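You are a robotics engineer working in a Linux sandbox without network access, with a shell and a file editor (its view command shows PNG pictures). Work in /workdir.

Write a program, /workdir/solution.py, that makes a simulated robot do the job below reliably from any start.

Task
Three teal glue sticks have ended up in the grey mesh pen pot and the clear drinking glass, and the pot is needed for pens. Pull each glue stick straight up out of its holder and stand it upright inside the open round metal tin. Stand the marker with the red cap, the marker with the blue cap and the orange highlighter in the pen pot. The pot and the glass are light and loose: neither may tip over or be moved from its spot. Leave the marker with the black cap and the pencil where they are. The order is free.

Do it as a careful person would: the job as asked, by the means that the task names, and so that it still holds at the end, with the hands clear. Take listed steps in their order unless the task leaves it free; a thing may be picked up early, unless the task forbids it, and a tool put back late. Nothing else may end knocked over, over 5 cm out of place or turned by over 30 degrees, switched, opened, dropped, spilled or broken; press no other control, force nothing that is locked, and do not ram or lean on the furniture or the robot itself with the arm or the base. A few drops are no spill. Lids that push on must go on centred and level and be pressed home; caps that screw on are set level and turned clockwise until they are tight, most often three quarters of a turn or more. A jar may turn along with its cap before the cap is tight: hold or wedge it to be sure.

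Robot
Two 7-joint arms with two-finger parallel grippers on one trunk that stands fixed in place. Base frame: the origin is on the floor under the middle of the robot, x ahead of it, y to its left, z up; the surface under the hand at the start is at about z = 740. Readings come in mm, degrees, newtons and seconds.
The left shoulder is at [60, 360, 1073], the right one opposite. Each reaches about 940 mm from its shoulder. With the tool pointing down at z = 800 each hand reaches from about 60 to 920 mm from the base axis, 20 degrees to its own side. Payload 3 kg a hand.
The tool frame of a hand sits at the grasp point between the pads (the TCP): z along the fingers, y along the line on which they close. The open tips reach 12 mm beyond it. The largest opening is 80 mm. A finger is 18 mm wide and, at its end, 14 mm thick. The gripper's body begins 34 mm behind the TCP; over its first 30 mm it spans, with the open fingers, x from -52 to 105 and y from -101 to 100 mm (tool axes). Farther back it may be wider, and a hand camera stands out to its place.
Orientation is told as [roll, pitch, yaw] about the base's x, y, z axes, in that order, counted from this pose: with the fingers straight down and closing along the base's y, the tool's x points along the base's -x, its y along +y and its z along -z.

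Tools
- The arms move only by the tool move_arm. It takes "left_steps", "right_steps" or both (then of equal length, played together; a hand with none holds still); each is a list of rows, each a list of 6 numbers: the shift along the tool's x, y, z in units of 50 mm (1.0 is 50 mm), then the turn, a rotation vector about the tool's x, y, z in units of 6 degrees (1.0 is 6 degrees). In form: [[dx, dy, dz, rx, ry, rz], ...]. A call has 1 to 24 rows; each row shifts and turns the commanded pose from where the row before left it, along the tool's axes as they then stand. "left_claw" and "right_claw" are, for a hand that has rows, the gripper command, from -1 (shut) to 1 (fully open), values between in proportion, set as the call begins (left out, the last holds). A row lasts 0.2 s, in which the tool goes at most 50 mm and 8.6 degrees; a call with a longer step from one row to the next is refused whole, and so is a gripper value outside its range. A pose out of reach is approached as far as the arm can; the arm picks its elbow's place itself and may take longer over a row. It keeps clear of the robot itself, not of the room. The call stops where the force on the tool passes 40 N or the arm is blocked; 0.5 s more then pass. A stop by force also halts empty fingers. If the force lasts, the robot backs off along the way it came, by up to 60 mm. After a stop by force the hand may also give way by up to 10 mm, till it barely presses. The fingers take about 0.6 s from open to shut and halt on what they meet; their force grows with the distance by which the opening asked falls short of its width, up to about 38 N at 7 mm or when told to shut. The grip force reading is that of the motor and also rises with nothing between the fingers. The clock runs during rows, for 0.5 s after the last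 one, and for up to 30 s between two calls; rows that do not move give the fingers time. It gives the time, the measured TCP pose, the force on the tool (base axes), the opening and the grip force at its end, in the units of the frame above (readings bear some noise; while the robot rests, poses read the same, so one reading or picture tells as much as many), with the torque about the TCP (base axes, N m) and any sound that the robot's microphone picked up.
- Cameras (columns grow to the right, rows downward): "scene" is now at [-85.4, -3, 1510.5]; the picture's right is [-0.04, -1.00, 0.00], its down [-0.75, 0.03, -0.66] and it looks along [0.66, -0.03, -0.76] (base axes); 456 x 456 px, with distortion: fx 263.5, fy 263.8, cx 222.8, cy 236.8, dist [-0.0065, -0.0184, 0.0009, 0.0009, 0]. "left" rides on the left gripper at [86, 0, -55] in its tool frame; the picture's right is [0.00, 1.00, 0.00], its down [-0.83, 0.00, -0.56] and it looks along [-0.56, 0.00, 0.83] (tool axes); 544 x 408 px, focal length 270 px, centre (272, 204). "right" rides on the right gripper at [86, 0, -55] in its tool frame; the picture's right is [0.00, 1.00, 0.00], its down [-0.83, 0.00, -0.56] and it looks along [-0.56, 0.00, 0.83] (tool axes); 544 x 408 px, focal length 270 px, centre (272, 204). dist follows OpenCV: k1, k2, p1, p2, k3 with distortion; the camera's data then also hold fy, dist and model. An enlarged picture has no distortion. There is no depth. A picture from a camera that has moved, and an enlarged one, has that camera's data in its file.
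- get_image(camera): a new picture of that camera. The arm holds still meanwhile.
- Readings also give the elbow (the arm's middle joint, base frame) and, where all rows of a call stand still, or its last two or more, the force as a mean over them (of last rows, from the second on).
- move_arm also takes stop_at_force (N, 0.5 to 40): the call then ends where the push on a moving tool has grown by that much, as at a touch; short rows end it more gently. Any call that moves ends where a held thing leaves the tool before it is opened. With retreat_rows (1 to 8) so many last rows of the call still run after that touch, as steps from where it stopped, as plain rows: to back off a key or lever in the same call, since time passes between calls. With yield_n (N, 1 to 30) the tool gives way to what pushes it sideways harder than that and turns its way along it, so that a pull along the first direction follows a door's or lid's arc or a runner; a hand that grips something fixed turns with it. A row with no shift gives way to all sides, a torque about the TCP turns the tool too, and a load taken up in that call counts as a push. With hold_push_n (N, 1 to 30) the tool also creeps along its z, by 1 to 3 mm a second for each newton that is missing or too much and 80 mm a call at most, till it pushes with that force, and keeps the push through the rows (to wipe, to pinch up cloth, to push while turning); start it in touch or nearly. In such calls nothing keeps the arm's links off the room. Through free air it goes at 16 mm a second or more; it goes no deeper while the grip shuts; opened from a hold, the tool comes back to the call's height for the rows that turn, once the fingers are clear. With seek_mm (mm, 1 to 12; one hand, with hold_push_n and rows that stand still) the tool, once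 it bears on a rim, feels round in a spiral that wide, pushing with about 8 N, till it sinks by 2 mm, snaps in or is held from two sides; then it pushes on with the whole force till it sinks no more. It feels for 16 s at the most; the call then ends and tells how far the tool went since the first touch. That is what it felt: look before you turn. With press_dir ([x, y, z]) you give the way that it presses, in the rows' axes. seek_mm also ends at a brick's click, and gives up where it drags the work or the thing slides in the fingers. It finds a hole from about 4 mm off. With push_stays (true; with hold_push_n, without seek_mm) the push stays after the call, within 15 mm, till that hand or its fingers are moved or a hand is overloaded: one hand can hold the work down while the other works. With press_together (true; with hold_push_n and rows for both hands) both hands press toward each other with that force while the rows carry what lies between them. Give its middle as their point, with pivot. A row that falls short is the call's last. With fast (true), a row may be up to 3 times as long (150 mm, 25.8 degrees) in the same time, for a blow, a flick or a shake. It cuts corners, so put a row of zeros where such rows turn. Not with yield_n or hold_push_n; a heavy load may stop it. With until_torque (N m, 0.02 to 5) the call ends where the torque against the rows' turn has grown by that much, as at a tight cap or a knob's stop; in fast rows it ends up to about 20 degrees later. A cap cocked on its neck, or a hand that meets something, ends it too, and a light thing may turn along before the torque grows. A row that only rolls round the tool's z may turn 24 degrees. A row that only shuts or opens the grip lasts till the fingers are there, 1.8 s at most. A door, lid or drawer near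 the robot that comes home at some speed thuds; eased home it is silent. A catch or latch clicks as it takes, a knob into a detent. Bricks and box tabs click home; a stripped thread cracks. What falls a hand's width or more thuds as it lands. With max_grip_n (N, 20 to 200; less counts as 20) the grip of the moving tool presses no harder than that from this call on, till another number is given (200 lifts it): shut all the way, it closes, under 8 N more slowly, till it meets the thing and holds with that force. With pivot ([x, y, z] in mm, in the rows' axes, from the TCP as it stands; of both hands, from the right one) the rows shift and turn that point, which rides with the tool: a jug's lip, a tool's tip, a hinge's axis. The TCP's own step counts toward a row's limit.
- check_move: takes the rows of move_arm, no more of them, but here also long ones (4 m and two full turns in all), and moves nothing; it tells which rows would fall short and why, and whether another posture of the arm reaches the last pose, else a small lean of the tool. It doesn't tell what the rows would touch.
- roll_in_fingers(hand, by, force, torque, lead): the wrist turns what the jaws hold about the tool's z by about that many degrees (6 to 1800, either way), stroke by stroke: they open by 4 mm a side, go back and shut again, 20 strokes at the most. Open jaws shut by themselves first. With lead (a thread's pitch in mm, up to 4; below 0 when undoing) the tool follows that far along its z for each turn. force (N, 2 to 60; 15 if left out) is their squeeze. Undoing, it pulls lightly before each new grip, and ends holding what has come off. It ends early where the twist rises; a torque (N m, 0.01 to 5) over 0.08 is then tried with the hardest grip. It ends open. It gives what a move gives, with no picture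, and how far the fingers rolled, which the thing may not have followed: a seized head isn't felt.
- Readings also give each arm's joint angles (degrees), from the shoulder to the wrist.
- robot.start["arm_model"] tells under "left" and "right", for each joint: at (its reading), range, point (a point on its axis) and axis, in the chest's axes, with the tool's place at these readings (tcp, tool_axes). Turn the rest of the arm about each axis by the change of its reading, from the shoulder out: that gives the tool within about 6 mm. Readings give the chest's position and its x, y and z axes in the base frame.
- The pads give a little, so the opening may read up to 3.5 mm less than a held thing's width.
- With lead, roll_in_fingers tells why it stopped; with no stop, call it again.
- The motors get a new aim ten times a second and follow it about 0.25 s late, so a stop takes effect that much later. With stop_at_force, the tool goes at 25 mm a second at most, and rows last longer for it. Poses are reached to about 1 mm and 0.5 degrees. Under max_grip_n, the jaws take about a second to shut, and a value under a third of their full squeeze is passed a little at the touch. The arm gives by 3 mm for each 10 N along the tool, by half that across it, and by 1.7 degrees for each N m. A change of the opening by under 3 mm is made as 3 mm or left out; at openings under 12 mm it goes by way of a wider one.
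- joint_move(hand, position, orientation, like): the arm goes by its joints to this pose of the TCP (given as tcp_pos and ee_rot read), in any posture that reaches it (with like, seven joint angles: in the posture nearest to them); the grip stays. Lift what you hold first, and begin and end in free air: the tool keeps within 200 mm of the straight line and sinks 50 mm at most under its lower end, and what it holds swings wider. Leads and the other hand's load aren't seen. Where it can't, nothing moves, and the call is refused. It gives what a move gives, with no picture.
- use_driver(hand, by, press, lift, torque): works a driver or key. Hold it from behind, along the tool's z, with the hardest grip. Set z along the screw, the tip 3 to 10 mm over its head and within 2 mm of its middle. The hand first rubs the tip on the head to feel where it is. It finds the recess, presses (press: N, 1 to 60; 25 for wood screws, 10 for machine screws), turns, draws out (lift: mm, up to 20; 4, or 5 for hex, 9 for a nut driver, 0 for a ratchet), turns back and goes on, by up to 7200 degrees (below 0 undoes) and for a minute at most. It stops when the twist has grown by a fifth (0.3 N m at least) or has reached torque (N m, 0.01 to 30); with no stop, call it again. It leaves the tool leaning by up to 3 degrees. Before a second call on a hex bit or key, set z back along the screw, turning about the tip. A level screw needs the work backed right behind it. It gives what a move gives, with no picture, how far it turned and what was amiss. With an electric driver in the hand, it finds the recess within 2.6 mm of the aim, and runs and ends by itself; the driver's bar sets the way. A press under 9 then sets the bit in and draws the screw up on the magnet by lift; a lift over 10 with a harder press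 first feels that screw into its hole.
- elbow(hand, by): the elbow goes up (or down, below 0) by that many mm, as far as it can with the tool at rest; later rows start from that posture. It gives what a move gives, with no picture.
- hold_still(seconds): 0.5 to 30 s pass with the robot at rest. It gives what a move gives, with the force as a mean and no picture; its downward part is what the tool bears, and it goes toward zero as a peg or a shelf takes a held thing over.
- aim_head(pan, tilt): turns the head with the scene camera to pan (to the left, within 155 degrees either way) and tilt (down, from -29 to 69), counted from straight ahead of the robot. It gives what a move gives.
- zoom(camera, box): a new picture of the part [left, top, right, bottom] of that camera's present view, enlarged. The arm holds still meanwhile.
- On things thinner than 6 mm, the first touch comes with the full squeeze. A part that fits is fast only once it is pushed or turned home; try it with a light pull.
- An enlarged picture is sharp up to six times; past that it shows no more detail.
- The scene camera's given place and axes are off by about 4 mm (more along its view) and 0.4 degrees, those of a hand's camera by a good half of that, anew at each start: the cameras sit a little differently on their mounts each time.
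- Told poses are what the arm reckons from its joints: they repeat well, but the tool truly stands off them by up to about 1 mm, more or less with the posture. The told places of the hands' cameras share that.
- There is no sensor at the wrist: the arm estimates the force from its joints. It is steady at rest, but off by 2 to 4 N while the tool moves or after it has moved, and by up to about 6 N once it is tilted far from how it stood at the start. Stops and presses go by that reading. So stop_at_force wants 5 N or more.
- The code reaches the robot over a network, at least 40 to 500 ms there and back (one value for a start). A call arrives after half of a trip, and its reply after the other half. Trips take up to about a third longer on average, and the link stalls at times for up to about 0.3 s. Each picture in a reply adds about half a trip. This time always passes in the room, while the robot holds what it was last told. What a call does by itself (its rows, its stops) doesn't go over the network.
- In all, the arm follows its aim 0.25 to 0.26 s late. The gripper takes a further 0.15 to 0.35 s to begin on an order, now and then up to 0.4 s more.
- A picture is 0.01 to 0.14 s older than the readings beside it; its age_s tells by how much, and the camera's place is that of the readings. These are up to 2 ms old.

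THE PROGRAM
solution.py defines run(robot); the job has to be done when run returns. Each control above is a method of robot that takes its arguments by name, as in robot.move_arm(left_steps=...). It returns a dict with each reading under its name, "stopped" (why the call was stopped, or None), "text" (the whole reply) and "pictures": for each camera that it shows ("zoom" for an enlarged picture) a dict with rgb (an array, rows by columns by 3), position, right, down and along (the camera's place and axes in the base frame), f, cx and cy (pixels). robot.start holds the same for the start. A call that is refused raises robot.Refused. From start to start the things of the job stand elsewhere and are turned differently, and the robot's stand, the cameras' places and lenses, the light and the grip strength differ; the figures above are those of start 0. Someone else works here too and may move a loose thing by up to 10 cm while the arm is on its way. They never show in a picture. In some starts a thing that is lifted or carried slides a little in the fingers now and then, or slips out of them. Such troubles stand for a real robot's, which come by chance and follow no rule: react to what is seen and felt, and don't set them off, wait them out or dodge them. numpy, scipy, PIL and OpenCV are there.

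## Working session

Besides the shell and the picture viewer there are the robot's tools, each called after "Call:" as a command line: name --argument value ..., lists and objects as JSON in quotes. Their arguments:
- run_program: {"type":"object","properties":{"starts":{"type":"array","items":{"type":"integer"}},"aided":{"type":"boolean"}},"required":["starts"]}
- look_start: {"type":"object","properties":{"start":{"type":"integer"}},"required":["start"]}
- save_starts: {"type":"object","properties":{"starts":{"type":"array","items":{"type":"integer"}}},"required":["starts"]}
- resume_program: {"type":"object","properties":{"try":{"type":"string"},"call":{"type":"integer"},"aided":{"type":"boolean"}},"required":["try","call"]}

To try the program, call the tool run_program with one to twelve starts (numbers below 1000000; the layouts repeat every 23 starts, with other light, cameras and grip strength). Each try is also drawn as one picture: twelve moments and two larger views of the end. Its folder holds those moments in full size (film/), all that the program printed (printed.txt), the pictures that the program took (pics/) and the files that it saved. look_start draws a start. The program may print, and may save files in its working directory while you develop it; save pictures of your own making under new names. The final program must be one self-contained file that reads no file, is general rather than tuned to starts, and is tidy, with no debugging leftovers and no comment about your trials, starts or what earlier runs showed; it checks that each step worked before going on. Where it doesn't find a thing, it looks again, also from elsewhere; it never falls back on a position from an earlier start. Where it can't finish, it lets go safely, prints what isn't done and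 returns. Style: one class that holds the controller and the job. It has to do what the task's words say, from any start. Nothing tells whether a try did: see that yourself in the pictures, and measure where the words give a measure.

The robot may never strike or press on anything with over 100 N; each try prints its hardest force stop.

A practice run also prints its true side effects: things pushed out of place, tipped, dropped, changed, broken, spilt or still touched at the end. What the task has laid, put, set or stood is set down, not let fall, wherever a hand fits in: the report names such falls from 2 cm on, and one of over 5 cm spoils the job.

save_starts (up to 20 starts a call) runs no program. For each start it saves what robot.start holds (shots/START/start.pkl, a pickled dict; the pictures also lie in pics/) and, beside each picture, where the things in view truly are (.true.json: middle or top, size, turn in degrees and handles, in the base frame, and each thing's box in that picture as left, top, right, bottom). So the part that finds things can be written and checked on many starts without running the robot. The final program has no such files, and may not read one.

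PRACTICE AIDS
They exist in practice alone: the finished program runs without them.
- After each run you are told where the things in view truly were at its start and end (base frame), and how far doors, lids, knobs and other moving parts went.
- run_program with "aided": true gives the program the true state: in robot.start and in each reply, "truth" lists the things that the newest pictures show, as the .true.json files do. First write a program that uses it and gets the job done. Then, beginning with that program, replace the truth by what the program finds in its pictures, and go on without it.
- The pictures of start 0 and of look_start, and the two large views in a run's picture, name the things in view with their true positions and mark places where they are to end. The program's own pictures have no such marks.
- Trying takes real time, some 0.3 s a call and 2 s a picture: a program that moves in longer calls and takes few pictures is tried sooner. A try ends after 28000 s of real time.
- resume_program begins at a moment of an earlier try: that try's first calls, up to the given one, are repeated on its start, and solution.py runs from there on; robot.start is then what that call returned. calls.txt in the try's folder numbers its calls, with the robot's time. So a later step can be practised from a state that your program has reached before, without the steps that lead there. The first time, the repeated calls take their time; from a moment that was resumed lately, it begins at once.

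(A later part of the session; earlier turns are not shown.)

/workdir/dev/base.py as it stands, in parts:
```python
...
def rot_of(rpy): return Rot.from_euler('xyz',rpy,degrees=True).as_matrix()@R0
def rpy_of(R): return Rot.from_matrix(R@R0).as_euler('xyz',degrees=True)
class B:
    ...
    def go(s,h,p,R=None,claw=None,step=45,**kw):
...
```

```bash
cd /workdir; ls -R runs/003_start0 | head -70; cat runs/003_start0/calls.txt | cut -c1-200
```

```text
runs/003_start0:
calls.txt
film
film.png
pics
printed.txt
solution.py

runs/003_start0/film:
00_0s.png
01_6s.png
02_6s.png
03_13s.png
04_13s.png
05_18s.png
06_18s.png
07_24s.png
08_24s.png
09_24s.png
10_24s.png
11_25s.png

runs/003_start0/pics:
000_left.json
000_left.png
000_right.json
000_right.png
000_scene.json
000_scene.png
002_zoom.json
002_zoom.png
004_zoom.json
004_zoom.png
007_zoom.json
007_zoom.png
009_zoom.json
009_zoom.png
011_zoom.json
011_zoom.png
014_zoom.json
014_zoom.png
018_left.json
018_left.png
021_left.json
021_left.png
022_scene.json
022_scene.png
023_zoom.json
023_zoom.png
1 2.2 s move_arm
2 2.3 s zoom
3 4.0 s move_arm
4 4.1 s zoom
5 6.4 s move_arm
6 6.5 s zoom
7 8.3 s move_arm
8 8.4 s zoom
9 10.5 s move_arm
10 10.7 s zoom
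11 12.6 s move_arm
12 12.7 s zoom
13 13.8 s move_arm
14 17.7 s move_arm
15 17.8 s get_image
16 23.9 s move_arm
17 24.1 s get_image
18 24.3 s get_image
19 24.5 s zoom
```

View /workdir/runs/003_start0/film.png

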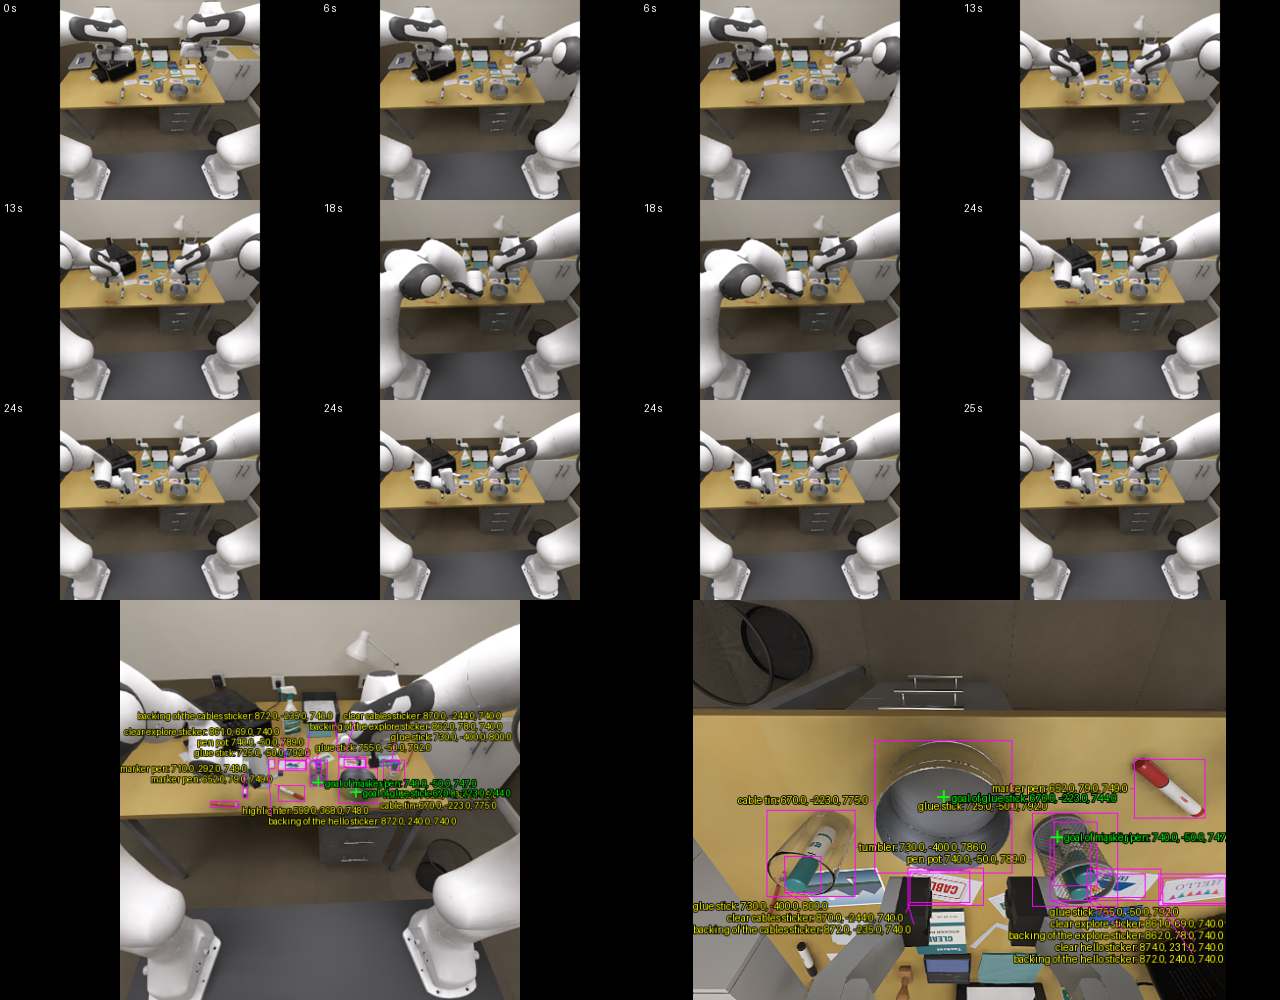

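```bash
cd /workdir; cat > dev/mont.py <<'E'
import sys
from PIL import Image, ImageDraw
def mont(files,out,cols=3,scale=1):
    ims=[Image.open(f).convert('RGB') for f in files]
    w=max(i.width for i in ims);h=max(i.height for i in ims)
    rows=(len(ims)+cols-1)//cols
    W=Image.new('RGB',(w*cols,h*rows))
    d=ImageDraw.Draw(W)
    for k,i in enumerate(ims):
        W.paste(i,(w*(k%cols),h*(k//cols))); d.text((w*(k%cols)+3,h*(k//cols)+3),files[k].split('/')[-1][:-4],fill=(255,0,0))
    if scale!=1: W=W.resize((int(W.width*scale),int(W.height*scale)),Image.LANCZOS)
    W.save(out)
if __name__=='__main__':
    mont(sys.argv[3:],'/tmp/m.png',int(sys.argv[1]),float(sys.argv[2]))
E
python3 dev/mont.py 3 1 runs/003_start0/pics/*zoom.png runs/003_start0/pics/0{18,21}_left.png
```

```text
(no output)
```

View /tmp/m.png

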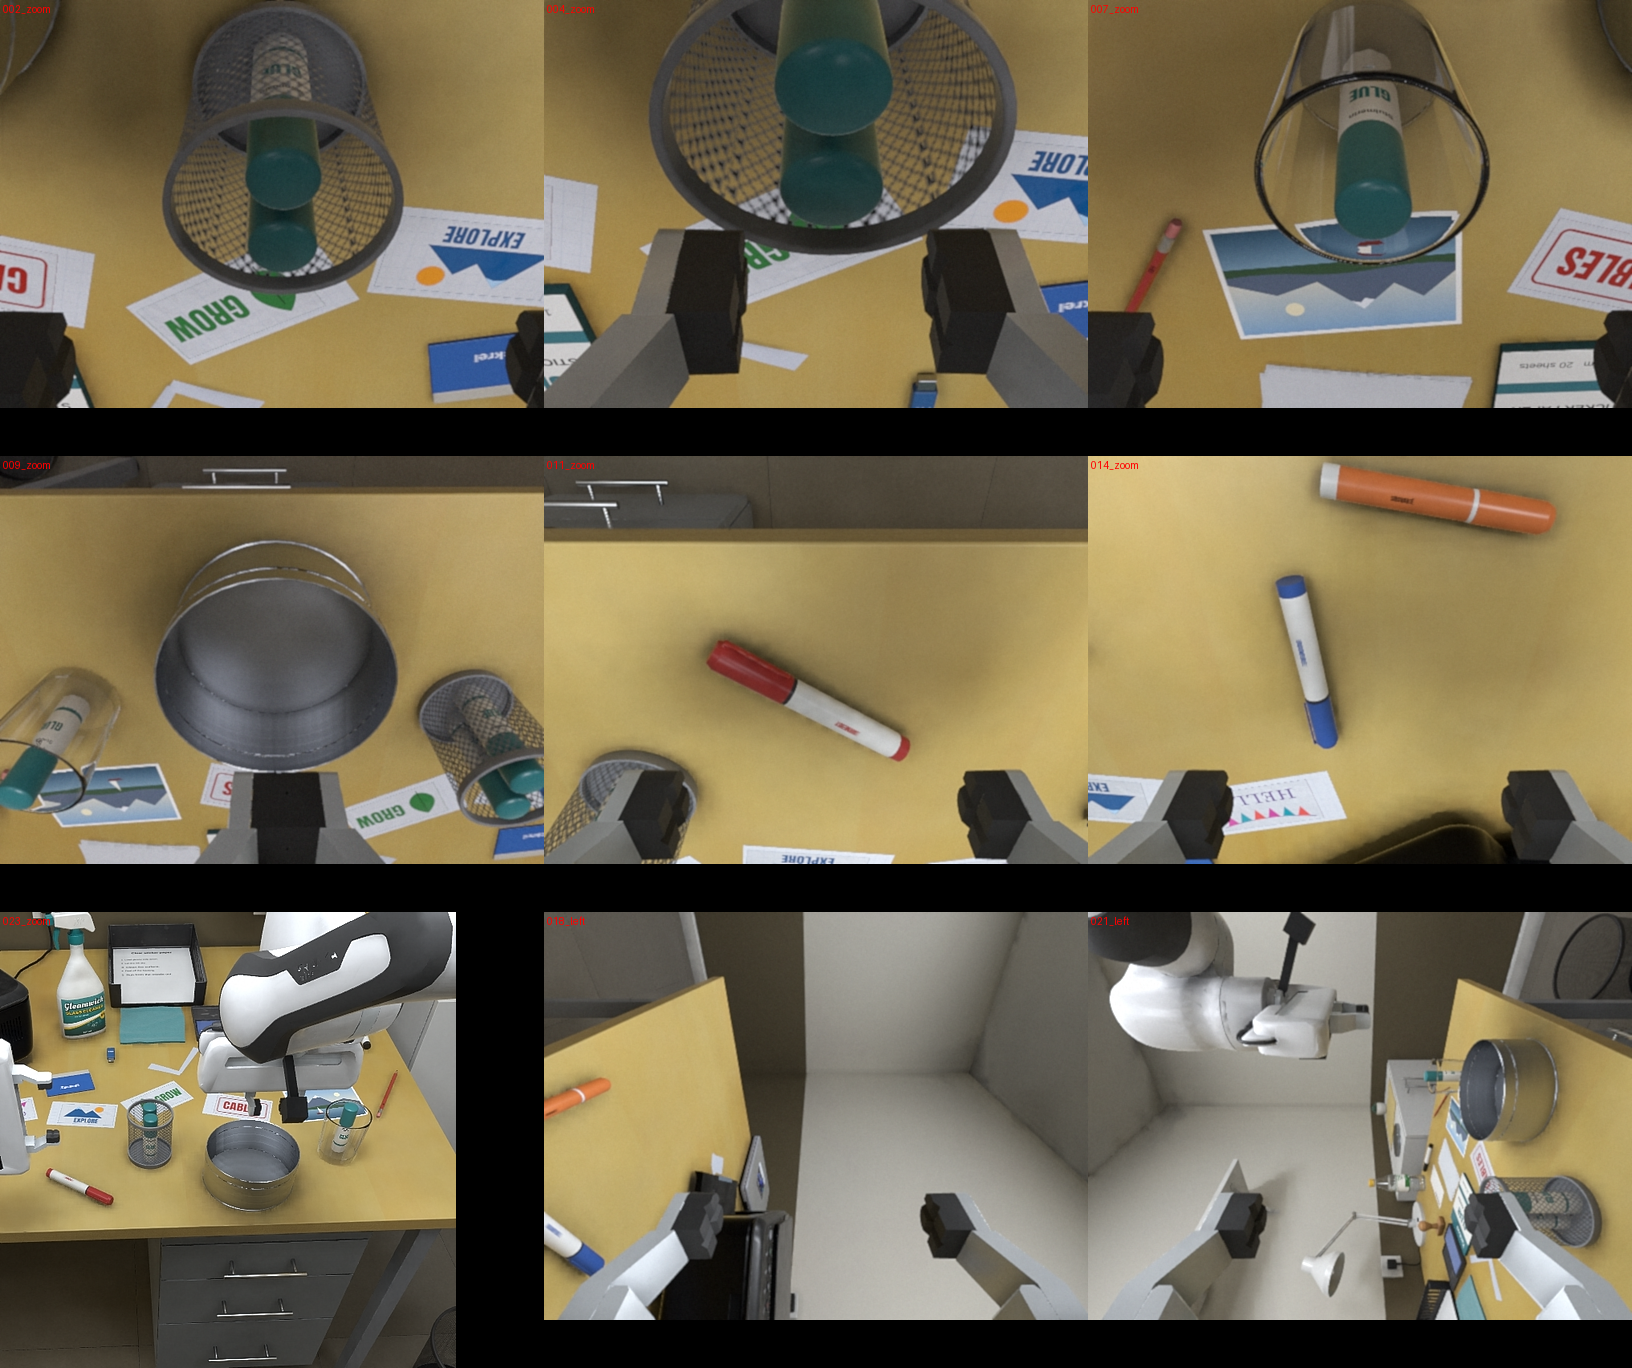

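```bash
cd /workdir; cat >> dev/base.py <<'E'
CAMP=np.array([86.,0,-55]); a_=np.radians(34.2)
CAMR=np.array([[0,1,0],[-np.cos(a_),0,-np.sin(a_)],[-np.sin(a_),0,np.cos(a_)]]).T  # columns right,down,along in tool
def look(cam,target,down):
    cam=np.array(cam,float); al=np.array(target,float)-cam; al/=np.linalg.norm(al)
    d=np.array(down,float); d-=al*(d@al); d/=np.linalg.norm(d)
    Rc=np.c_[np.cross(d,al),d,al]
    R=Rc@CAMR.T
    return cam-R@CAMP,R
E
cat dev/base.py > solution.py; cat >> solution.py <<'E'
def run(robot):
    b=B(robot)
    r=b.go('right',[560,-130,1000],rot_of([0,0,0]),claw=-0.2)
    for i in range(2):
        r=robot.hold_still(seconds=0.5); print(r['right_tcp_pos'],r['right_ee_rot'],r['right_grip_width'])
    for i in range(3):
        r=robot.move_arm(right_steps=[[0,0,0,0,0,0]]); print('zero',r['right_tcp_pos'],r['right_ee_rot'])
    for i in range(4):
        r=robot.move_arm(right_steps=[[0,0.01,0,0,0,0]]); print('0.5',r['right_tcp_pos'],r['right_ee_rot'])
    b.last=r
    p,R=look([560,230,1040],[560,-130,1040],[0,0,1])
    print(p,rpy_of(R))
    b.go('left',p,R)
    robot.get_image(camera='left')
    robot.zoom(camera='left',box=[152,124,392,304])
    robot.zoom(camera='left',box=[212,124,332,214])
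    r=b.go('right',[560,-130,1000],rot_of([0,0,90]),claw=-0.2)
    robot.zoom(camera='left',box=[152,124,392,304])
    robot.zoom(camera='left',box=[212,124,332,214])
    print(robot.check_move(left_steps=[[0,0,1,0,0,0],[0,0,10,0,0,0],[0,0,0,0,0,30]]))
    b.go('left',[550,300,1100],rot_of([0,0,0]))
    p,R=look([740,-50,1020],[740,-50,838],[1,0,0])
    b.go('right',p,R,claw=1)
    robot.get_image(camera='right')
    robot.zoom(camera='right',box=[182,136,362,272])
    p,R=look([730,-400,1020],[730,-400,838],[1,0,0])
    b.go('right',p,R,claw=1)
    robot.zoom(camera='right',box=[182,136,362,272])
    p,R=look([670,-223,1020],[670,-223,838],[1,0,0])
    b.go('right',p,R,claw=1)
    robot.zoom(camera='right',box=[92,69,452,339])
E
```

```text
(no output)
```

Call:
run_program --starts '[0]' --aided true

```text
start 0: the program ran to its end; ended at 27 s after 26 calls; force stops 0; side effects: none; picture: runs/004_start0/film.png
truly, at the start (base frame, mm): glue stick middle [725.0, -50.0, 792.0], turned -90.0 degrees; tin top [670.0, -223.0, 744.0], turned -158.0 degrees; glue stick middle [755.0, -50.0, 792.0], turned -90.0 degrees; glue stick middle [730.0, -400.0, 800.0], turned -90.0 degrees; marker pen middle [652.0, 79.0, 749.0], turned -124.0 degrees; pen pot middle [740.0, -50.0, 789.0], turned -90.0 degrees; highlighter middle [599.0, 368.0, 748.0], turned 81.0 degrees; marker pen middle [710.0, 292.0, 749.0], turned 7.0 degrees; tumbler middle [730.0, -400.0, 786.0], turned -90.0 degrees; cable tin middle [670.0, -223.0, 775.0], turned -158.0 degrees
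truly, at the end (base frame, mm): glue stick middle [725.0, -50.0, 792.0], turned -90.0 degrees; tin top [670.0, -223.0, 744.0], turned -158.0 degrees; glue stick middle [755.0, -50.0, 792.0], turned -90.0 degrees; glue stick middle [730.0, -400.0, 800.0], turned -90.0 degrees; marker pen middle [652.0, 79.0, 749.0], turned -124.0 degrees; pen pot middle [740.0, -50.0, 789.0], turned -90.0 degrees; highlighter middle [599.0, 368.0, 748.0], turned 81.0 degrees; marker pen middle [710.0, 292.0, 749.0], turned 7.0 degrees; tumbler middle [730.0, -400.0, 786.0], turned -90.0 degrees; cable tin middle [670.0, -223.0, 775.0], turned -158.0 degrees; clear cables sticker middle [870.0, -244.0, 740.0], turned -106.0 degrees; backing of the cables sticker middle [872.0, -235.0, 740.0], turned -106.0 degrees; clear grow sticker middle [905.0, -81.0, 740.0], turned -59.0 degrees; backing of the grow sticker middle [900.0, -73.0, 740.0], turned -59.0 degrees; lake photo middle [877.0, -415.0, 740.0], turned -84.0 degrees; clear sticker paper packet middle [1018.0, -246.0, 744.0], turned -87.0 degrees
lt': 0, 'foot_top_z': [744.0, 841.0]}, {'name': 'glue stick', 'centre': [730.0, -400.0, 800.0], 'size': [25.0, 24.0, 97.0], 'yaw': -90.0, 'tilt': 0, 'foot_top_z': [752.0, 849.0]}, {'name': 'marker pen', 'centre': [652.0, 79.0, 749.0], 'size': [135.0, 20.0, 18.0], 'yaw': -124.0, 'tilt': 0, 'foot_top_z': [740.0, 758.0]}, {'name': 'pen pot', 'centre': [740.0, -50.0, 789.0], 'size': [80.0, 80.0, 98.0], 'yaw': -90.0, 'tilt': 0, 'foot_top_z': [740.0, 838.0]}, {'name': 'highlighter', 'centre': [599.0, 368.0, 748.0], 'size': [122.0, 17.0, 17.0], 'yaw': 81.0, 'tilt': 0, 'foot_top_z': [740.0, 757.0]}, {'name': 'marker pen', 'centre': [710.0, 292.0, 749.0], 'size': [135.0, 20.0, 18.0], 'yaw': 7.0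, 'tilt': 0, 'foot_top_z': [740.0, 758.0]}, {'name': 'tumbler', 'centre': [730.0, -400.0, 786.0], 'size': [80.0, 78.0, 92.0], 'yaw': -90.0, 'tilt': 0, 'foot_top_z': [740.0, 832.0]}, {'name': 'cable tin', 'centre': [670.0, -223.0, 775.0], 'size': [160.0, 160.0, 70.0], 'yaw': -158.0, 'tilt': 0, 'foot_top_z': [740.0, 810.0]}, {'name': 'backing of the cables sticker', 'centre': [872.0, -235.0, 740.0], 'size': [134.0, 72.0, 0.0], 'yaw': -106.0, 'tilt': 0, 'foot_top_z': [740.0, 740.0]}, {'name': 'clear cables sticker', 'centre': [870.0, -244.0, 740.0], 'size': [110.0, 60.0, 0.0], 'yaw': -106.0, 'tilt': 0, 'foot_top_z': [740.0, 741.0]}, {'name': 'backing of the grow sticker', 'centre': [900.0, -73.0, 740.0], 'size': [134.0, 72.0, 0.0], 'yaw': -59.0, 'tilt': 0, 'foot_top_z': [740.0, 740.0]}, {'name': 'clear grow sticker', 'centre': [905.0, -81.0, 740.0], 'size': [110.0, 60.0, 0.0], 'yaw': -59.0, 'tilt': 0, 'foot_top_z': [740.0, 741.0]}, {'name': 'clear explore sticker', 'centre': [861.0, 69.0, 740.0], 'size': [110.0, 60.0, 0.0], 'yaw': -97.0, 'tilt': 0, 'foot_top_z': [740.0, 741.0]}, {'name': 'backing of the explore sticker', 'centre': [862.0, 78.0, 740.0], 'size': [134.0, 72.0, 0.0], 'yaw': -97.0, 'tilt': 0, 'foot_top_z': [740.0, 740.0]}], 'pictures': {}}
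go left [ 550  300 1100] [0. 0. 0.] -> [550.4, 299.9, 1100.5] [0.3, 0.0, -0.1] w 79.9 F [0.3, 1.1, 0.4] None [] t 20.7 3.2
go right [780.2 -50.  926.2] [ 0.  34.2  0. ] -> [706.3, -76.4, 949.4] [6.9, 23.6, 32.0] w 79.7 F [-3.0, -0.8, 0.7] None [] t 23.3 3.3
go right [ 770.2 -400.   926.2] [ 0.  34.2  0. ] -> [737.2, -238.6, 937.9] [4.1, 29.3, 16.5] w 79.7 F [-3.3, -1.1, 1.2] None [] t 25.5 2.0
go right [ 710.2 -223.   926.2] [ 0.  34.2  0. ] -> [709.6, -223.0, 926.4] [-0.2, 34.2, -0.1] w 79.7 F [-2.3, -0.8, 1.4] None [] t 26.7 0.9
```

```bash
cd /workdir; cut -c1-700 runs/004_start0/printed.txt; python3 dev/mont.py 3 1 runs/004_start0/pics/0[0-9][1-9]_*.png runs/004_start0/pics/0[1-9]0_*.png 2>&1 | tail -1; ls runs/004_start0/pics
```

```text
go right [ 560 -130 1000] [0. 0. 0.] -> [559.7, -129.8, 999.5] [0.0, -0.1, -0.1] w 31.6 F [-1.6, -0.9, 1.3] None [] t 1.6 1.6
[559.8, -129.8, 1000.5] [0.0, -0.1, -0.1] 31.6
[559.8, -129.8, 1000.5] [0.0, -0.1, -0.1] 31.6
zero [559.8, -129.8, 1000.5] [0.0, -0.1, -0.1]
zero [559.8, -129.8, 1000.5] [0.0, -0.1, -0.1]
zero [559.8, -129.8, 1000.5] [0.0, -0.1, -0.1]
0.5 [559.8, -129.8, 1000.5] [0.0, -0.1, -0.1]
0.5 [559.9, -128.9, 1000.4] [0.0, -0.1, -0.1]
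0.5 [559.8, -128.9, 1000.3] [0.0, -0.1, -0.1]
0.5 [560.0, -127.8, 1000.8] [0.0, -0.1, -0.1]
[ 560.          136.17139792 1080.21434361] [  0.  -55.8 -90. ]
go left [ 560.   136.2 1080.2] [  0.  -55.8 -90. ] -> [559.9, 136.0, 1080.7] [0.2, -55.9, -90.3] w 79.9 F [1.9, -0.5, -0.1] None [] t 13.2 2.9
go right [ 560 -130 1000] [ 0.  0. 90.] -> [560.4, -130.2, 1000.0] [0.0, 0.0, 90.2] w 31.6 F [-1.7, 1.1, 1.5] None [] t 16.9 2.8
{'stopped': None, 'text': 'left hand would fall short: row 2, 3 (row 2: joint 1, 2 at its end (1 is at the shoulder); short by 147.0 mm and 0.0 degrees; no clear posture reaches the last pose from here)', 'left hand would fall short': 'row 2, 3 (row 2: joint 1, 2 at its end (1 is at the shoulder); short by 147.0 mm and 0.0 degrees; no clear posture reaches the last pose from here)', 'truth': [{'name': 'glue stick', 'centre': [725.0, -50.0, 792.0], 'size': [25.0, 24.0, 97.0], 'yaw': -90.0, 'tilt': 0, 'foot_top_z': [744.0, 841.0]}, {'name': 'tin', 'top': [670.0, -223.0, 744.0], 'size': [115.0, 115.0], 'yaw': -158.0}, {'name': 'glue stick', 'centre': [755.0, -50.0, 792.0], 'size': [25.0, 24.0, 
go left [ 550  300 1100] [0. 0. 0.] -> [550.4, 299.9, 1100.5] [0.3, 0.0, -0.1] w 79.9 F [0.3, 1.1, 0.4] None [] t 20.7 3.2
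go right [780.2 -50.  926.2] [ 0.  34.2  0. ] -> [706.3, -76.4, 949.4] [6.9, 23.6, 32.0] w 79.7 F [-3.0, -0.8, 0.7] None [] t 23.3 3.3
go right [ 770.2 -400.   926.2] [ 0.  34.2  0. ] -> [737.2, -238.6, 937.9] [4.1, 29.3, 16.5] w 79.7 F [-3.3, -1.1, 1.2] None [] t 25.5 2.0
go right [ 710.2 -223.   926.2] [ 0.  34.2  0. ] -> [709.6, -223.0, 926.4] [-0.2, 34.2, -0.1] w 79.7 F [-2.3, -0.8, 1.4] None [] t 26.7 0.9
000_left.json
000_left.png
000_right.json
000_right.png
000_scene.json
000_scene.png
014_left.json
014_left.png
015_zoom.json
015_zoom.png
016_zoom.json
016_zoom.png
018_zoom.json
018_zoom.png
019_zoom.json
019_zoom.png
024_right.json
024_right.png
025_zoom.json
025_zoom.png
027_zoom.json
027_zoom.png
030_zoom.json
030_zoom.png
```

View /tmp/m.png

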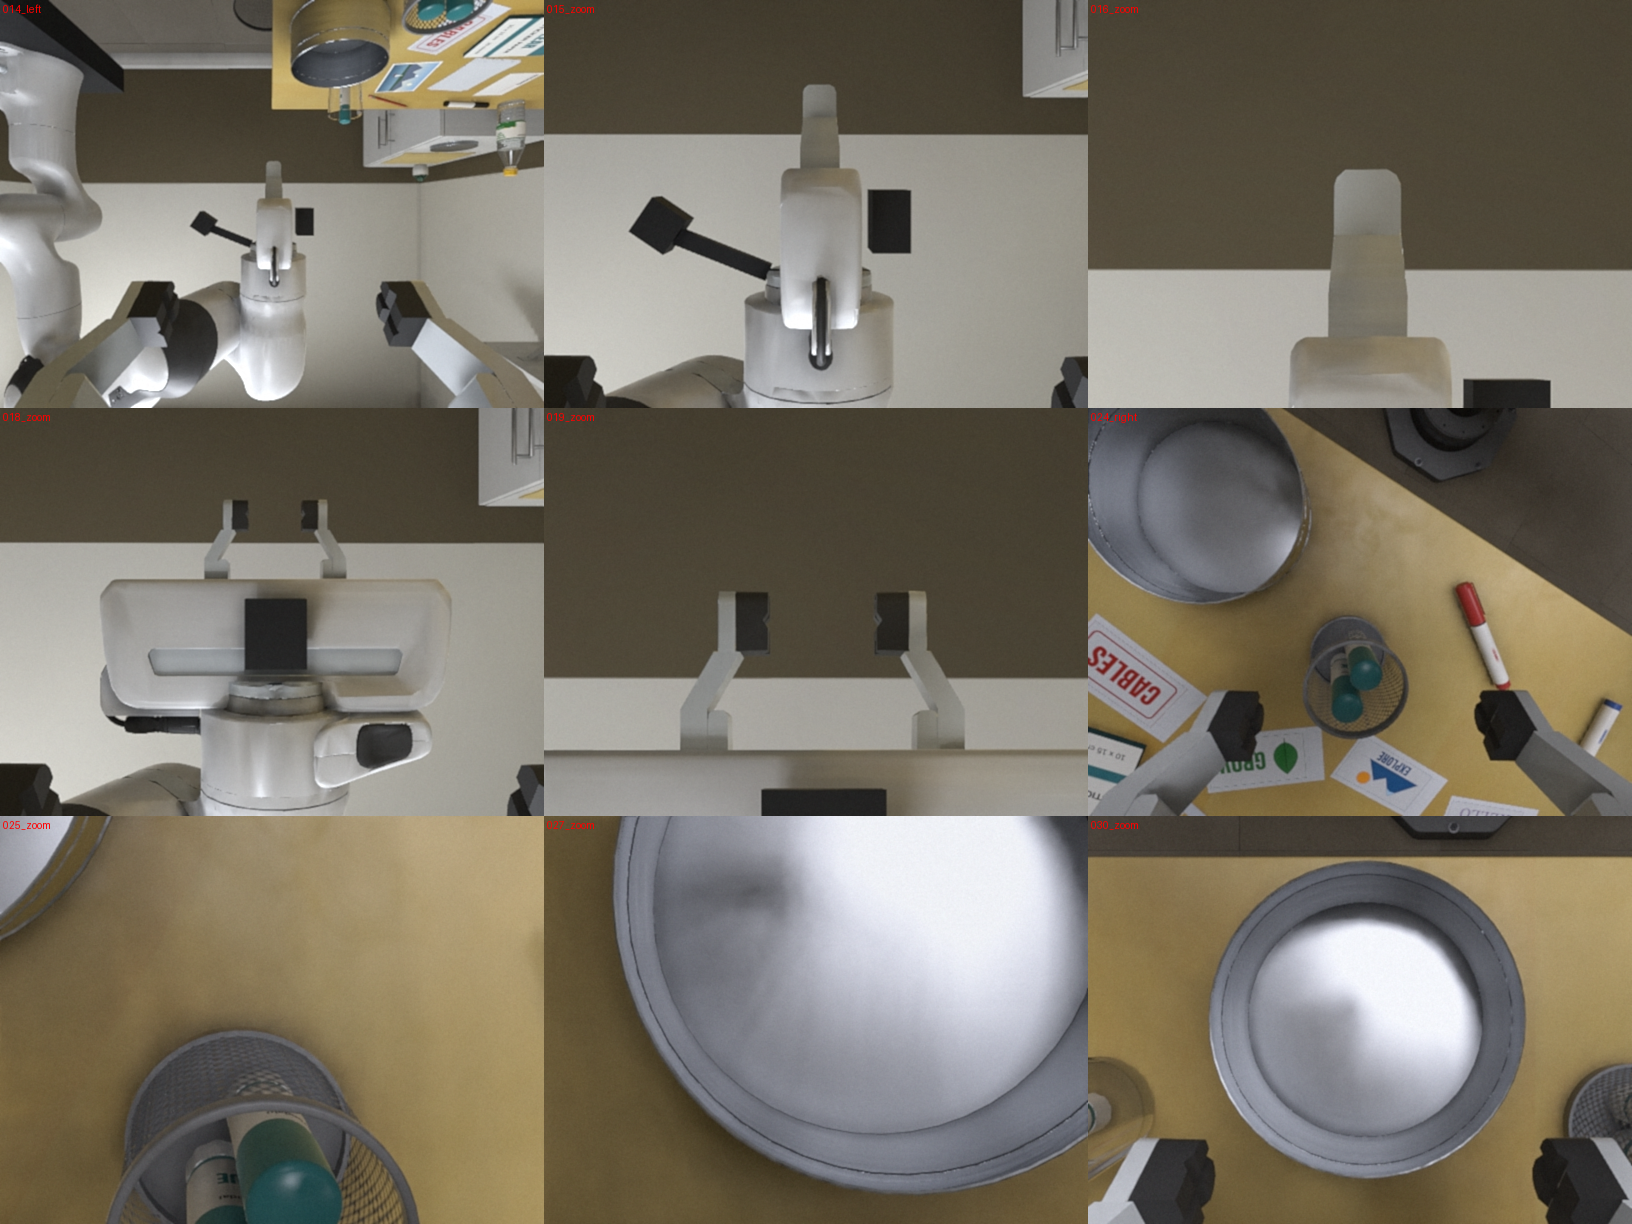

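```bash
cd /workdir; cat > dev/base.py <<'E'
import numpy as np, time, pickle
from scipy.spatial.transform import Rotation as Rot
R0=np.diag([-1.,1.,-1.])
def rot_of(rpy): return Rot.from_euler('xyz',rpy,degrees=True).as_matrix()@R0
def rpy_of(R): return Rot.from_matrix(R@R0).as_euler('xyz',degrees=True)
def ori(yaw,pitch=0): return rot_of([0,pitch,yaw])
class B:
    def __init__(s,robot):
        s.r=robot; s.last=robot.start; s.aim={h:s.pose(h) for h in ('left','right')}
    def pose(s,h): return np.array(s.last[h+'_tcp_pos'],float),rot_of(s.last[h+'_ee_rot'])
    def rows(s,p0,Ra,p,R,step=45,turn=8):
        p=np.array(p,float)
        rv=Rot.from_matrix(Ra.T@R).as_rotvec()
        n=int(max(1,np.ceil(np.linalg.norm(p-p0)/step),np.ceil(np.degrees(np.linalg.norm(rv))/turn)))
        out=[];Rc=Ra
        for i in range(n):
            out.append(list(Rc.T@(p-p0)/n/50)+list(np.degrees(rv)/n/6))
            Rc=Rc@Rot.from_rotvec(rv/n).as_matrix()
        return [[float(x) for x in r] for r in out]
    def show(s,h,tag=''):
        L=s.last
        print(tag,h,L[h+'_tcp_pos'],L[h+'_ee_rot'],'w',L[h+'_grip_width'],L[h+'_grip_force'],'F',L[h+'_ft_force'],'q',[round(x) for x in L[h+'_joint angles']],L['stopped'] or '','t',L['time'],[l for l in L['text'].split('\n') if 'sound' in l or 'heard' in l] or '')
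    def path(s,h,poses,claw=None,step=45,**kw):
        p0,Ra=s.aim[h]; rows=[]
        for p,R in poses:
            if R is None: R=Ra
            rows+=s.rows(p0,Ra,p,R,step); p0,Ra=np.array(p,float),R
        while rows:
            a={h+'_steps':rows[:24]}; rows=rows[24:]
            if claw is not None: a[h+'_claw']=claw
            s.last=s.r.move_arm(**a,**kw)
            if s.last['stopped']: break
        s.show(h,'go %s'%np.round(p0,1))
        s.aim[h]=(p0,Ra)
        if s.last['stopped'] or np.linalg.norm(s.pose(h)[0]-p0)>4: s.aim[h]=s.pose(h)
        return s.last
    def go(s,h,p,R=None,**kw): return s.path(h,[(p,R)],**kw)
    def grip(s,h,w,**kw):
        s.last=s.r.move_arm(**{h+'_steps':[[0]*6],h+'_claw':w/40-1},**kw); s.show(h,'grip %s'%w)
    def truth(s,name,cam='scene'):
        return [t for t in s.last['truth'] if t['name']==name]
    def tr(s,names=('glue stick','pen pot','tumbler','cable tin','marker pen','highlighter')):
        print('   T:',' '.join('%s%s/%s/%s'%(t['name'][:4],[int(x) for x in t['centre']],t['yaw'],t['tilt']) for t in s.last['truth'] if t['name'] in names))
CAMP=np.array([86.,0,-55]); a_=np.radians(34.2)
CAMR=np.array([[0,1,0],[-np.cos(a_),0,-np.sin(a_)],[-np.sin(a_),0,np.cos(a_)]]).T  # columns right,down,along in tool
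def look(cam,target,down):
    cam=np.array(cam,float); al=np.array(target,float)-cam; al/=np.linalg.norm(al)
    d=np.array(down,float); d-=al*(d@al); d/=np.linalg.norm(d)
    Rc=np.c_[np.cross(d,al),d,al]
    R=Rc@CAMR.T
    return cam-R@CAMP,R
E
cat dev/base.py > solution.py; cat >> solution.py <<'E'
def run(robot):
    b=B(robot); h='right'
    pot=np.array(b.truth('pen pot')[0]['centre']); tin=np.array(b.truth('cable tin')[0]['centre']); gl=np.array(b.truth('tumbler')[0]['centre'])
    jobs=[(pot[:2]+[-10.5,0],841-16,-38),(pot[:2]+[10.5,0],841-18,0),(gl[:2],849-26,38)]
    N=('glue stick','pen pot','tumbler','cable tin')
    for xy,tip,dx in jobs:
        b.go(h,[*xy,880],ori(0),claw=30/40-1)
        robot.zoom(camera=h,box=[152,100,392,280])
        b.go(h,[*xy,tip+12],step=10,stop_at_force=6); b.tr(N)
        robot.zoom(camera=h,box=[152,180,392,360])
        b.grip(h,0); b.tr(N)
        b.go(h,[*xy,960],step=25); b.tr(N)
        robot.get_image(camera=h)
        t=tin[:2]+[dx,0]
        b.go(h,[*t,960]); b.tr(N)
        b.go(h,[*t,tip+12+10],step=30); b.tr(N)
        b.go(h,[*t,tip+12-14],step=3,stop_at_force=6); b.tr(N)
        b.grip(h,40); b.tr(N)
        b.go(h,[*t,900]); b.tr(N)
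E
```

```text
(no output)
```

Call:
run_program --starts '[0]' --aided true

```text
start 0: the program ran to its end; ended at 46 s after 36 calls; force stops 0; side effects: none; picture: runs/005_start0/film.png
truly, at the start (base frame, mm): glue stick middle [725.0, -50.0, 792.0], turned -90.0 degrees; tin top [670.0, -223.0, 744.0], turned -158.0 degrees; glue stick middle [755.0, -50.0, 792.0], turned -90.0 degrees; glue stick middle [730.0, -400.0, 800.0], turned -90.0 degrees; marker pen middle [652.0, 79.0, 749.0], turned -124.0 degrees; pen pot middle [740.0, -50.0, 789.0], turned -90.0 degrees; highlighter middle [599.0, 368.0, 748.0], turned 81.0 degrees; marker pen middle [710.0, 292.0, 749.0], turned 7.0 degrees; tumbler middle [730.0, -400.0, 786.0], turned -90.0 degrees; cable tin middle [670.0, -223.0, 775.0], turned -158.0 degrees
truly, at the end (base frame, mm): glue stick middle [628.0, -222.0, 792.0], turned -98.0 degrees; tin top [670.0, -223.0, 744.0], turned -158.0 degrees; glue stick middle [675.0, -223.0, 792.0], turned -90.0 degrees; glue stick middle [708.0, -223.0, 792.0], turned -90.0 degrees; marker pen middle [652.0, 79.0, 749.0], turned -124.0 degrees; pen pot middle [740.0, -50.0, 789.0], turned -90.0 degrees; highlighter middle [599.0, 368.0, 748.0], turned 81.0 degrees; marker pen middle [710.0, 292.0, 749.0], turned 7.0 degrees; tumbler middle [730.0, -400.0, 786.0], turned -90.0 degrees; cable tin middle [670.0, -223.0, 775.0], turned -158.0 degrees; clear cables sticker middle [870.0, -244.0, 740.0], turned -106.0 degrees; backing of the cables sticker middle [872.0, -235.0, 740.0], turned -106.0 degrees; clear grow sticker middle [905.0, -81.0, 740.0], turned -59.0 degrees; backing of the grow sticker middle [900.0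, -73.0, 740.0], turned -59.0 degrees; lake photo middle [877.0, -415.0, 740.0], turned -84.0 degrees; clear sticker paper packet middle [1018.0, -246.0, 744.0], turned -87.0 degrees
, -223, 792]/-90.0/0 glue[730, -400, 800]/-90.0/0 pen [740, -50, 789]/-90.0/0 tumb[730, -400, 786]/-90.0/0 cabl[670, -223, 775]/-158.0/0
grip 0 right [730.2, -400.0, 835.6] [-0.1, 0.0, 0.0] w 24.3 38.3 F [-1.1, 0.0, 3.2] q [-4, 39, 1, 98, -1, 43, -2]  t 37.4 
   T: glue[628, -222, 792]/-98.0/0 glue[675, -223, 792]/-90.0/0 glue[730, -400, 801]/-90.0/0 pen [740, -50, 789]/-90.0/0 tumb[730, -400, 786]/-90.0/0 cabl[670, -223, 775]/-158.0/0
go [ 730. -400.  960.] right [730.1, -399.9, 959.5] [-0.1, 0.1, 0.0] w 24.3 37.7 F [-1.2, 0.5, 0.0] q [-5, 28, 2, 97, -1, 56, -3]  t 39.0 
   T: glue[628, -222, 792]/-98.0/0 glue[675, -223, 792]/-90.0/0 glue[730, -400, 925]/-90.0/0 pen [740, -50, 789]/-90.0/0 tumb[730, -400, 786]/-90.0/0 cabl[670, -223, 775]/-158.0/0
go [ 708. -223.  960.] right [708.2, -222.9, 959.6] [-0.2, 0.0, 0.0] w 24.3 37.9 F [-1.9, 0.2, 0.6] q [8, 26, 5, 99, -3, 55, 14]  t 40.6 
   T: glue[628, -222, 792]/-98.0/0 glue[675, -223, 792]/-90.0/0 glue[708, -223, 925]/-90.0/0 pen [740, -50, 789]/-90.0/0 tumb[730, -400, 786]/-90.0/0 cabl[670, -223, 775]/-158.0/0
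go [ 708. -223.  845.] right [707.9, -223.5, 845.4] [-0.1, -0.1, 0.0] w 24.3 38.5 F [-2.3, 0.0, -0.3] q [8, 36, 4, 101, -4, 43, 14]  t 42.1 
   T: glue[628, -222, 792]/-98.0/0 glue[675, -223, 792]/-90.0/0 glue[708, -224, 811]/-90.0/0 pen [740, -50, 789]/-90.0/0 tumb[730, -400, 786]/-90.0/0 cabl[670, -223, 775]/-158.0/0
go [ 708. -223.  821.] right [708.1, -222.9, 827.5] [-0.1, 0.0, 0.0] w 24.3 37.9 F [-2.3, 0.2, 1.7] q [8, 38, 4, 101, -4, 41, 14] stopped in row 8 (right hand): the force on the tool changed by as much as was asked; the commanded pose now lies on the row's line, as far along as the tool got t 44.3 
   T: glue[628, -222, 792]/-98.0/0 glue[675, -223, 792]/-90.0/0 glue[708, -223, 793]/-90.0/0 pen [740, -50, 789]/-90.0/0 tumb[730, -400, 786]/-90.0/0 cabl[670, -223, 775]/-158.0/0
grip 40 right [708.1, -223.0, 827.5] [-0.1, 0.0, 0.0] w 40.2 0.0 F [-2.3, 0.2, 1.9] q [8, 38, 4, 101, -4, 41, 14]  t 45.4 
   T: glue[628, -222, 792]/-98.0/0 glue[675, -223, 792]/-90.0/0 glue[708, -223, 792]/-90.0/0 pen [740, -50, 789]/-90.0/0 tumb[730, -400, 786]/-90.0/0 cabl[670, -223, 775]/-158.0/0
go [ 708. -223.  900.] right [707.6, -223.1, 899.5] [-0.1, 0.0, 0.0] w 40.2 0.0 F [-2.0, 0.3, -1.1] q [8, 31, 5, 101, -3, 48, 14]  t 46.4 
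   T: glue[628, -222, 792]/-98.0/0 glue[675, -223, 792]/-90.0/0 glue[708, -223, 792]/-90.0/0 pen [740, -50, 789]/-90.0/0 tumb[730, -400, 786]/-90.0/0 cabl[670, -223, 775]/-158.0/0
```

```bash
cd /workdir; head -36 runs/005_start0/printed.txt | sed -e 's/tumb.*//' | cut -c1-200; python3 dev/mont.py 3 0.8 $(ls runs/005_start0/pics/*.png | grep -v /000_)
```

```text
go [729.5 -50.  880. ] right [729.9, -50.3, 880.0] [0.0, 0.2, -0.1] w 29.4 0.0 F [-2.1, -0.3, 2.4] q [18, 47, 9, 77, -7, 57, 29]  t 2.4 
go [729.5 -50.  837. ] right [729.7, -50.8, 836.4] [0.1, 0.0, -0.1] w 29.4 0.0 F [-0.7, 0.2, 2.8] q [19, 50, 8, 78, -8, 53, 29]  t 5.0 
   T: glue[725, -50, 792]/-90.0/0 glue[755, -50, 792]/-90.0/0 glue[730, -400, 800]/-90.0/0 pen [740, -50, 789]/-90.0/0 
grip 0 right [729.7, -50.8, 836.6] [0.1, 0.0, -0.1] w 24.0 38.0 F [-0.7, 0.4, 2.9] q [19, 50, 8, 78, -8, 53, 29]  t 6.4 
   T: glue[725, -51, 793]/-90.0/1 glue[755, -50, 792]/-90.0/0 glue[730, -400, 800]/-90.0/0 pen [740, -50, 789]/-90.0/0 
go [729.5 -50.  960. ] right [729.7, -50.1, 959.6] [0.1, 0.0, -0.1] w 24.0 38.2 F [-2.0, -0.2, -0.5] q [18, 41, 9, 75, -6, 64, 28]  t 8.1 
   T: glue[725, -50, 916]/-90.0/1 glue[755, -50, 792]/-90.0/0 glue[730, -400, 800]/-90.0/0 pen [740, -50, 789]/-90.0/0 
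go [ 632. -223.  960.] right [633.0, -222.7, 959.5] [0.1, 0.0, -0.1] w 23.8 38.0 F [-1.6, -0.4, 1.1] q [6, 14, 7, 117, -2, 49, 15]  t 10.7 
   T: glue[627, -223, 916]/-98.0/1 glue[755, -50, 792]/-90.0/0 glue[730, -400, 800]/-90.0/0 pen [740, -50, 789]/-90.0/0 
go [ 632. -223.  847.] right [633.1, -222.1, 847.7] [0.1, -0.1, -0.1] w 23.8 38.0 F [-1.5, 0.2, 1.3] q [8, 26, 6, 119, -4, 35, 17]  t 12.1 
   T: glue[627, -222, 804]/-98.0/1 glue[755, -50, 792]/-90.0/0 glue[730, -400, 800]/-90.0/0 pen [740, -50, 789]/-90.0/0 
go [ 632. -223.  823.] right [633.2, -222.2, 836.4] [0.1, 0.0, -0.1] w 23.8 38.1 F [-1.6, 0.2, 2.2] q [8, 28, 6, 119, -5, 34, 17] stopped in row 6 (right hand): the force on the tool changed by as muc
   T: glue[627, -222, 793]/-98.0/1 glue[755, -50, 792]/-90.0/0 glue[730, -400, 800]/-90.0/0 pen [740, -50, 789]/-90.0/0 
grip 40 right [632.0, -223.2, 836.6] [0.1, -0.1, -0.1] w 39.7 0.1 F [-1.9, 0.4, 1.8] q [8, 27, 6, 119, -5, 34, 17]  t 15.7 
   T: glue[628, -222, 792]/-98.0/0 glue[755, -50, 792]/-90.0/0 glue[730, -400, 800]/-90.0/0 pen [740, -50, 789]/-90.0/0 
go [ 632. -223.  900.] right [631.4, -224.2, 899.7] [0.1, -0.1, -0.1] w 39.7 0.0 F [-1.1, 1.3, 0.5] q [7, 20, 7, 119, -3, 41, 16]  t 16.8 
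   T: glue[628, -222, 792]/-98.0/0 glue[755, -50, 792]/-90.0/0 glue[730, -400, 800]/-90.0/0 pen [740, -50, 789]/-90.0/0 
go [750.5 -50.  880. ] right [749.0, -50.9, 879.9] [0.0, 0.1, -0.1] w 29.7 0.1 F [-3.0, 1.0, 0.3] q [19, 50, 7, 70, -6, 60, 27]  t 18.4 
go [750.5 -50.  835. ] right [749.3, -50.7, 835.1] [0.1, -0.1, -0.1] w 29.7 0.0 F [-1.4, -1.0, 2.7] q [20, 54, 7, 70, -6, 56, 27]  t 21.1 
   T: glue[628, -222, 792]/-98.0/0 glue[755, -50, 792]/-90.0/0 glue[730, -400, 800]/-90.0/0 pen [740, -50, 789]/-90.0/0 
grip 0 right [749.5, -51.0, 835.1] [-0.4, -0.1, -0.1] w 24.3 38.2 F [-1.8, -0.4, 3.3] q [20, 54, 6, 70, -7, 56, 28]  t 22.5 
   T: glue[628, -222, 792]/-98.0/0 glue[755, -51, 793]/-90.0/1 glue[730, -400, 800]/-90.0/0 pen [740, -50, 789]/-90.0/0 
go [750.5 -50.  960. ] right [749.1, -50.9, 959.4] [-0.4, 0.0, -0.1] w 24.3 38.0 F [-1.4, 0.1, 0.0] q [20, 45, 7, 68, -6, 68, 27]  t 24.3 
   T: glue[628, -222, 792]/-98.0/0 glue[755, -51, 917]/-90.0/1 glue[730, -400, 800]/-90.0/0 pen [740, -50, 789]/-90.0/0 
go [ 670. -223.  960.] right [668.8, -223.4, 959.7] [-0.1, 0.1, 0.1] w 24.3 38.1 F [-0.8, 1.0, 0.7] q [8, 20, 6, 109, -2, 51, 14]  t 26.2 
   T: glue[628, -222, 792]/-98.0/0 glue[674, -223, 918]/-90.0/1 glue[730, -400, 800]/-90.0/0 pen [740, -50, 789]/-90.0/0 
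go [ 670. -223.  845.] right [668.6, -224.4, 845.4] [-0.1, 0.0, 0.0] w 24.3 37.7 F [-0.3, -0.6, 0.5] q [8, 31, 4, 111, -4, 38, 15]  t 27.6 
   T: glue[628, -222, 792]/-98.0/0 glue[674, -224, 803]/-90.0/1 glue[730, -400, 800]/-90.0/0 pen [740, -50, 789]/-90.0/0 
go [ 670. -223.  821.] right [669.2, -224.3, 835.0] [-0.1, 0.0, 0.0] w 24.3 38.1 F [-0.2, -0.4, 2.3] q [8, 32, 4, 111, -4, 38, 15] stopped in row 5 (right hand): the force on the tool changed by as mu
   T: glue[628, -222, 792]/-98.0/0 glue[675, -224, 793]/-90.0/1 glue[730, -400, 800]/-90.0/0 pen [740, -50, 789]/-90.0/0 
grip 40 right [669.2, -224.3, 835.0] [-0.1, 0.0, 0.0] w 40.2 0.0 F [-0.3, -0.4, 2.4] q [8, 32, 4, 110, -4, 38, 15]  t 30.5 
   T: glue[628, -222, 792]/-98.0/0 glue[675, -223, 792]/-90.0/0 glue[730, -400, 800]/-90.0/0 pen [740, -50, 789]/-90.0/0 
go [ 670. -223.  900.] right [670.1, -222.8, 899.6] [-0.1, 0.0, 0.0] w 40.2 0.0 F [-1.2, -0.1, 1.2] q [8, 25, 5, 110, -3, 44, 15]  t 31.6 
   T: glue[628, -222, 792]/-98.0/0 glue[675, -223, 792]/-90.0/0 glue[730, -400, 800]/-90.0/0 pen [740, -50, 789]/-90.0/0 
go [ 730. -400.  880.] right [729.6, -400.1, 879.8] [0.0, 0.1, 0.1] w 30.2 0.0 F [-1.7, 0.7, 0.9] q [-5, 34, 2, 99, -1, 47, -3]  t 33.3 
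go [ 730. -400.  835.] right [730.2, -399.9, 835.5] [-0.1, 0.0, 0.0] w 30.2 0.1 F [-1.3, 0.2, 2.9] q [-4, 39, 1, 98, -1, 43, -3]  t 35.9 
```

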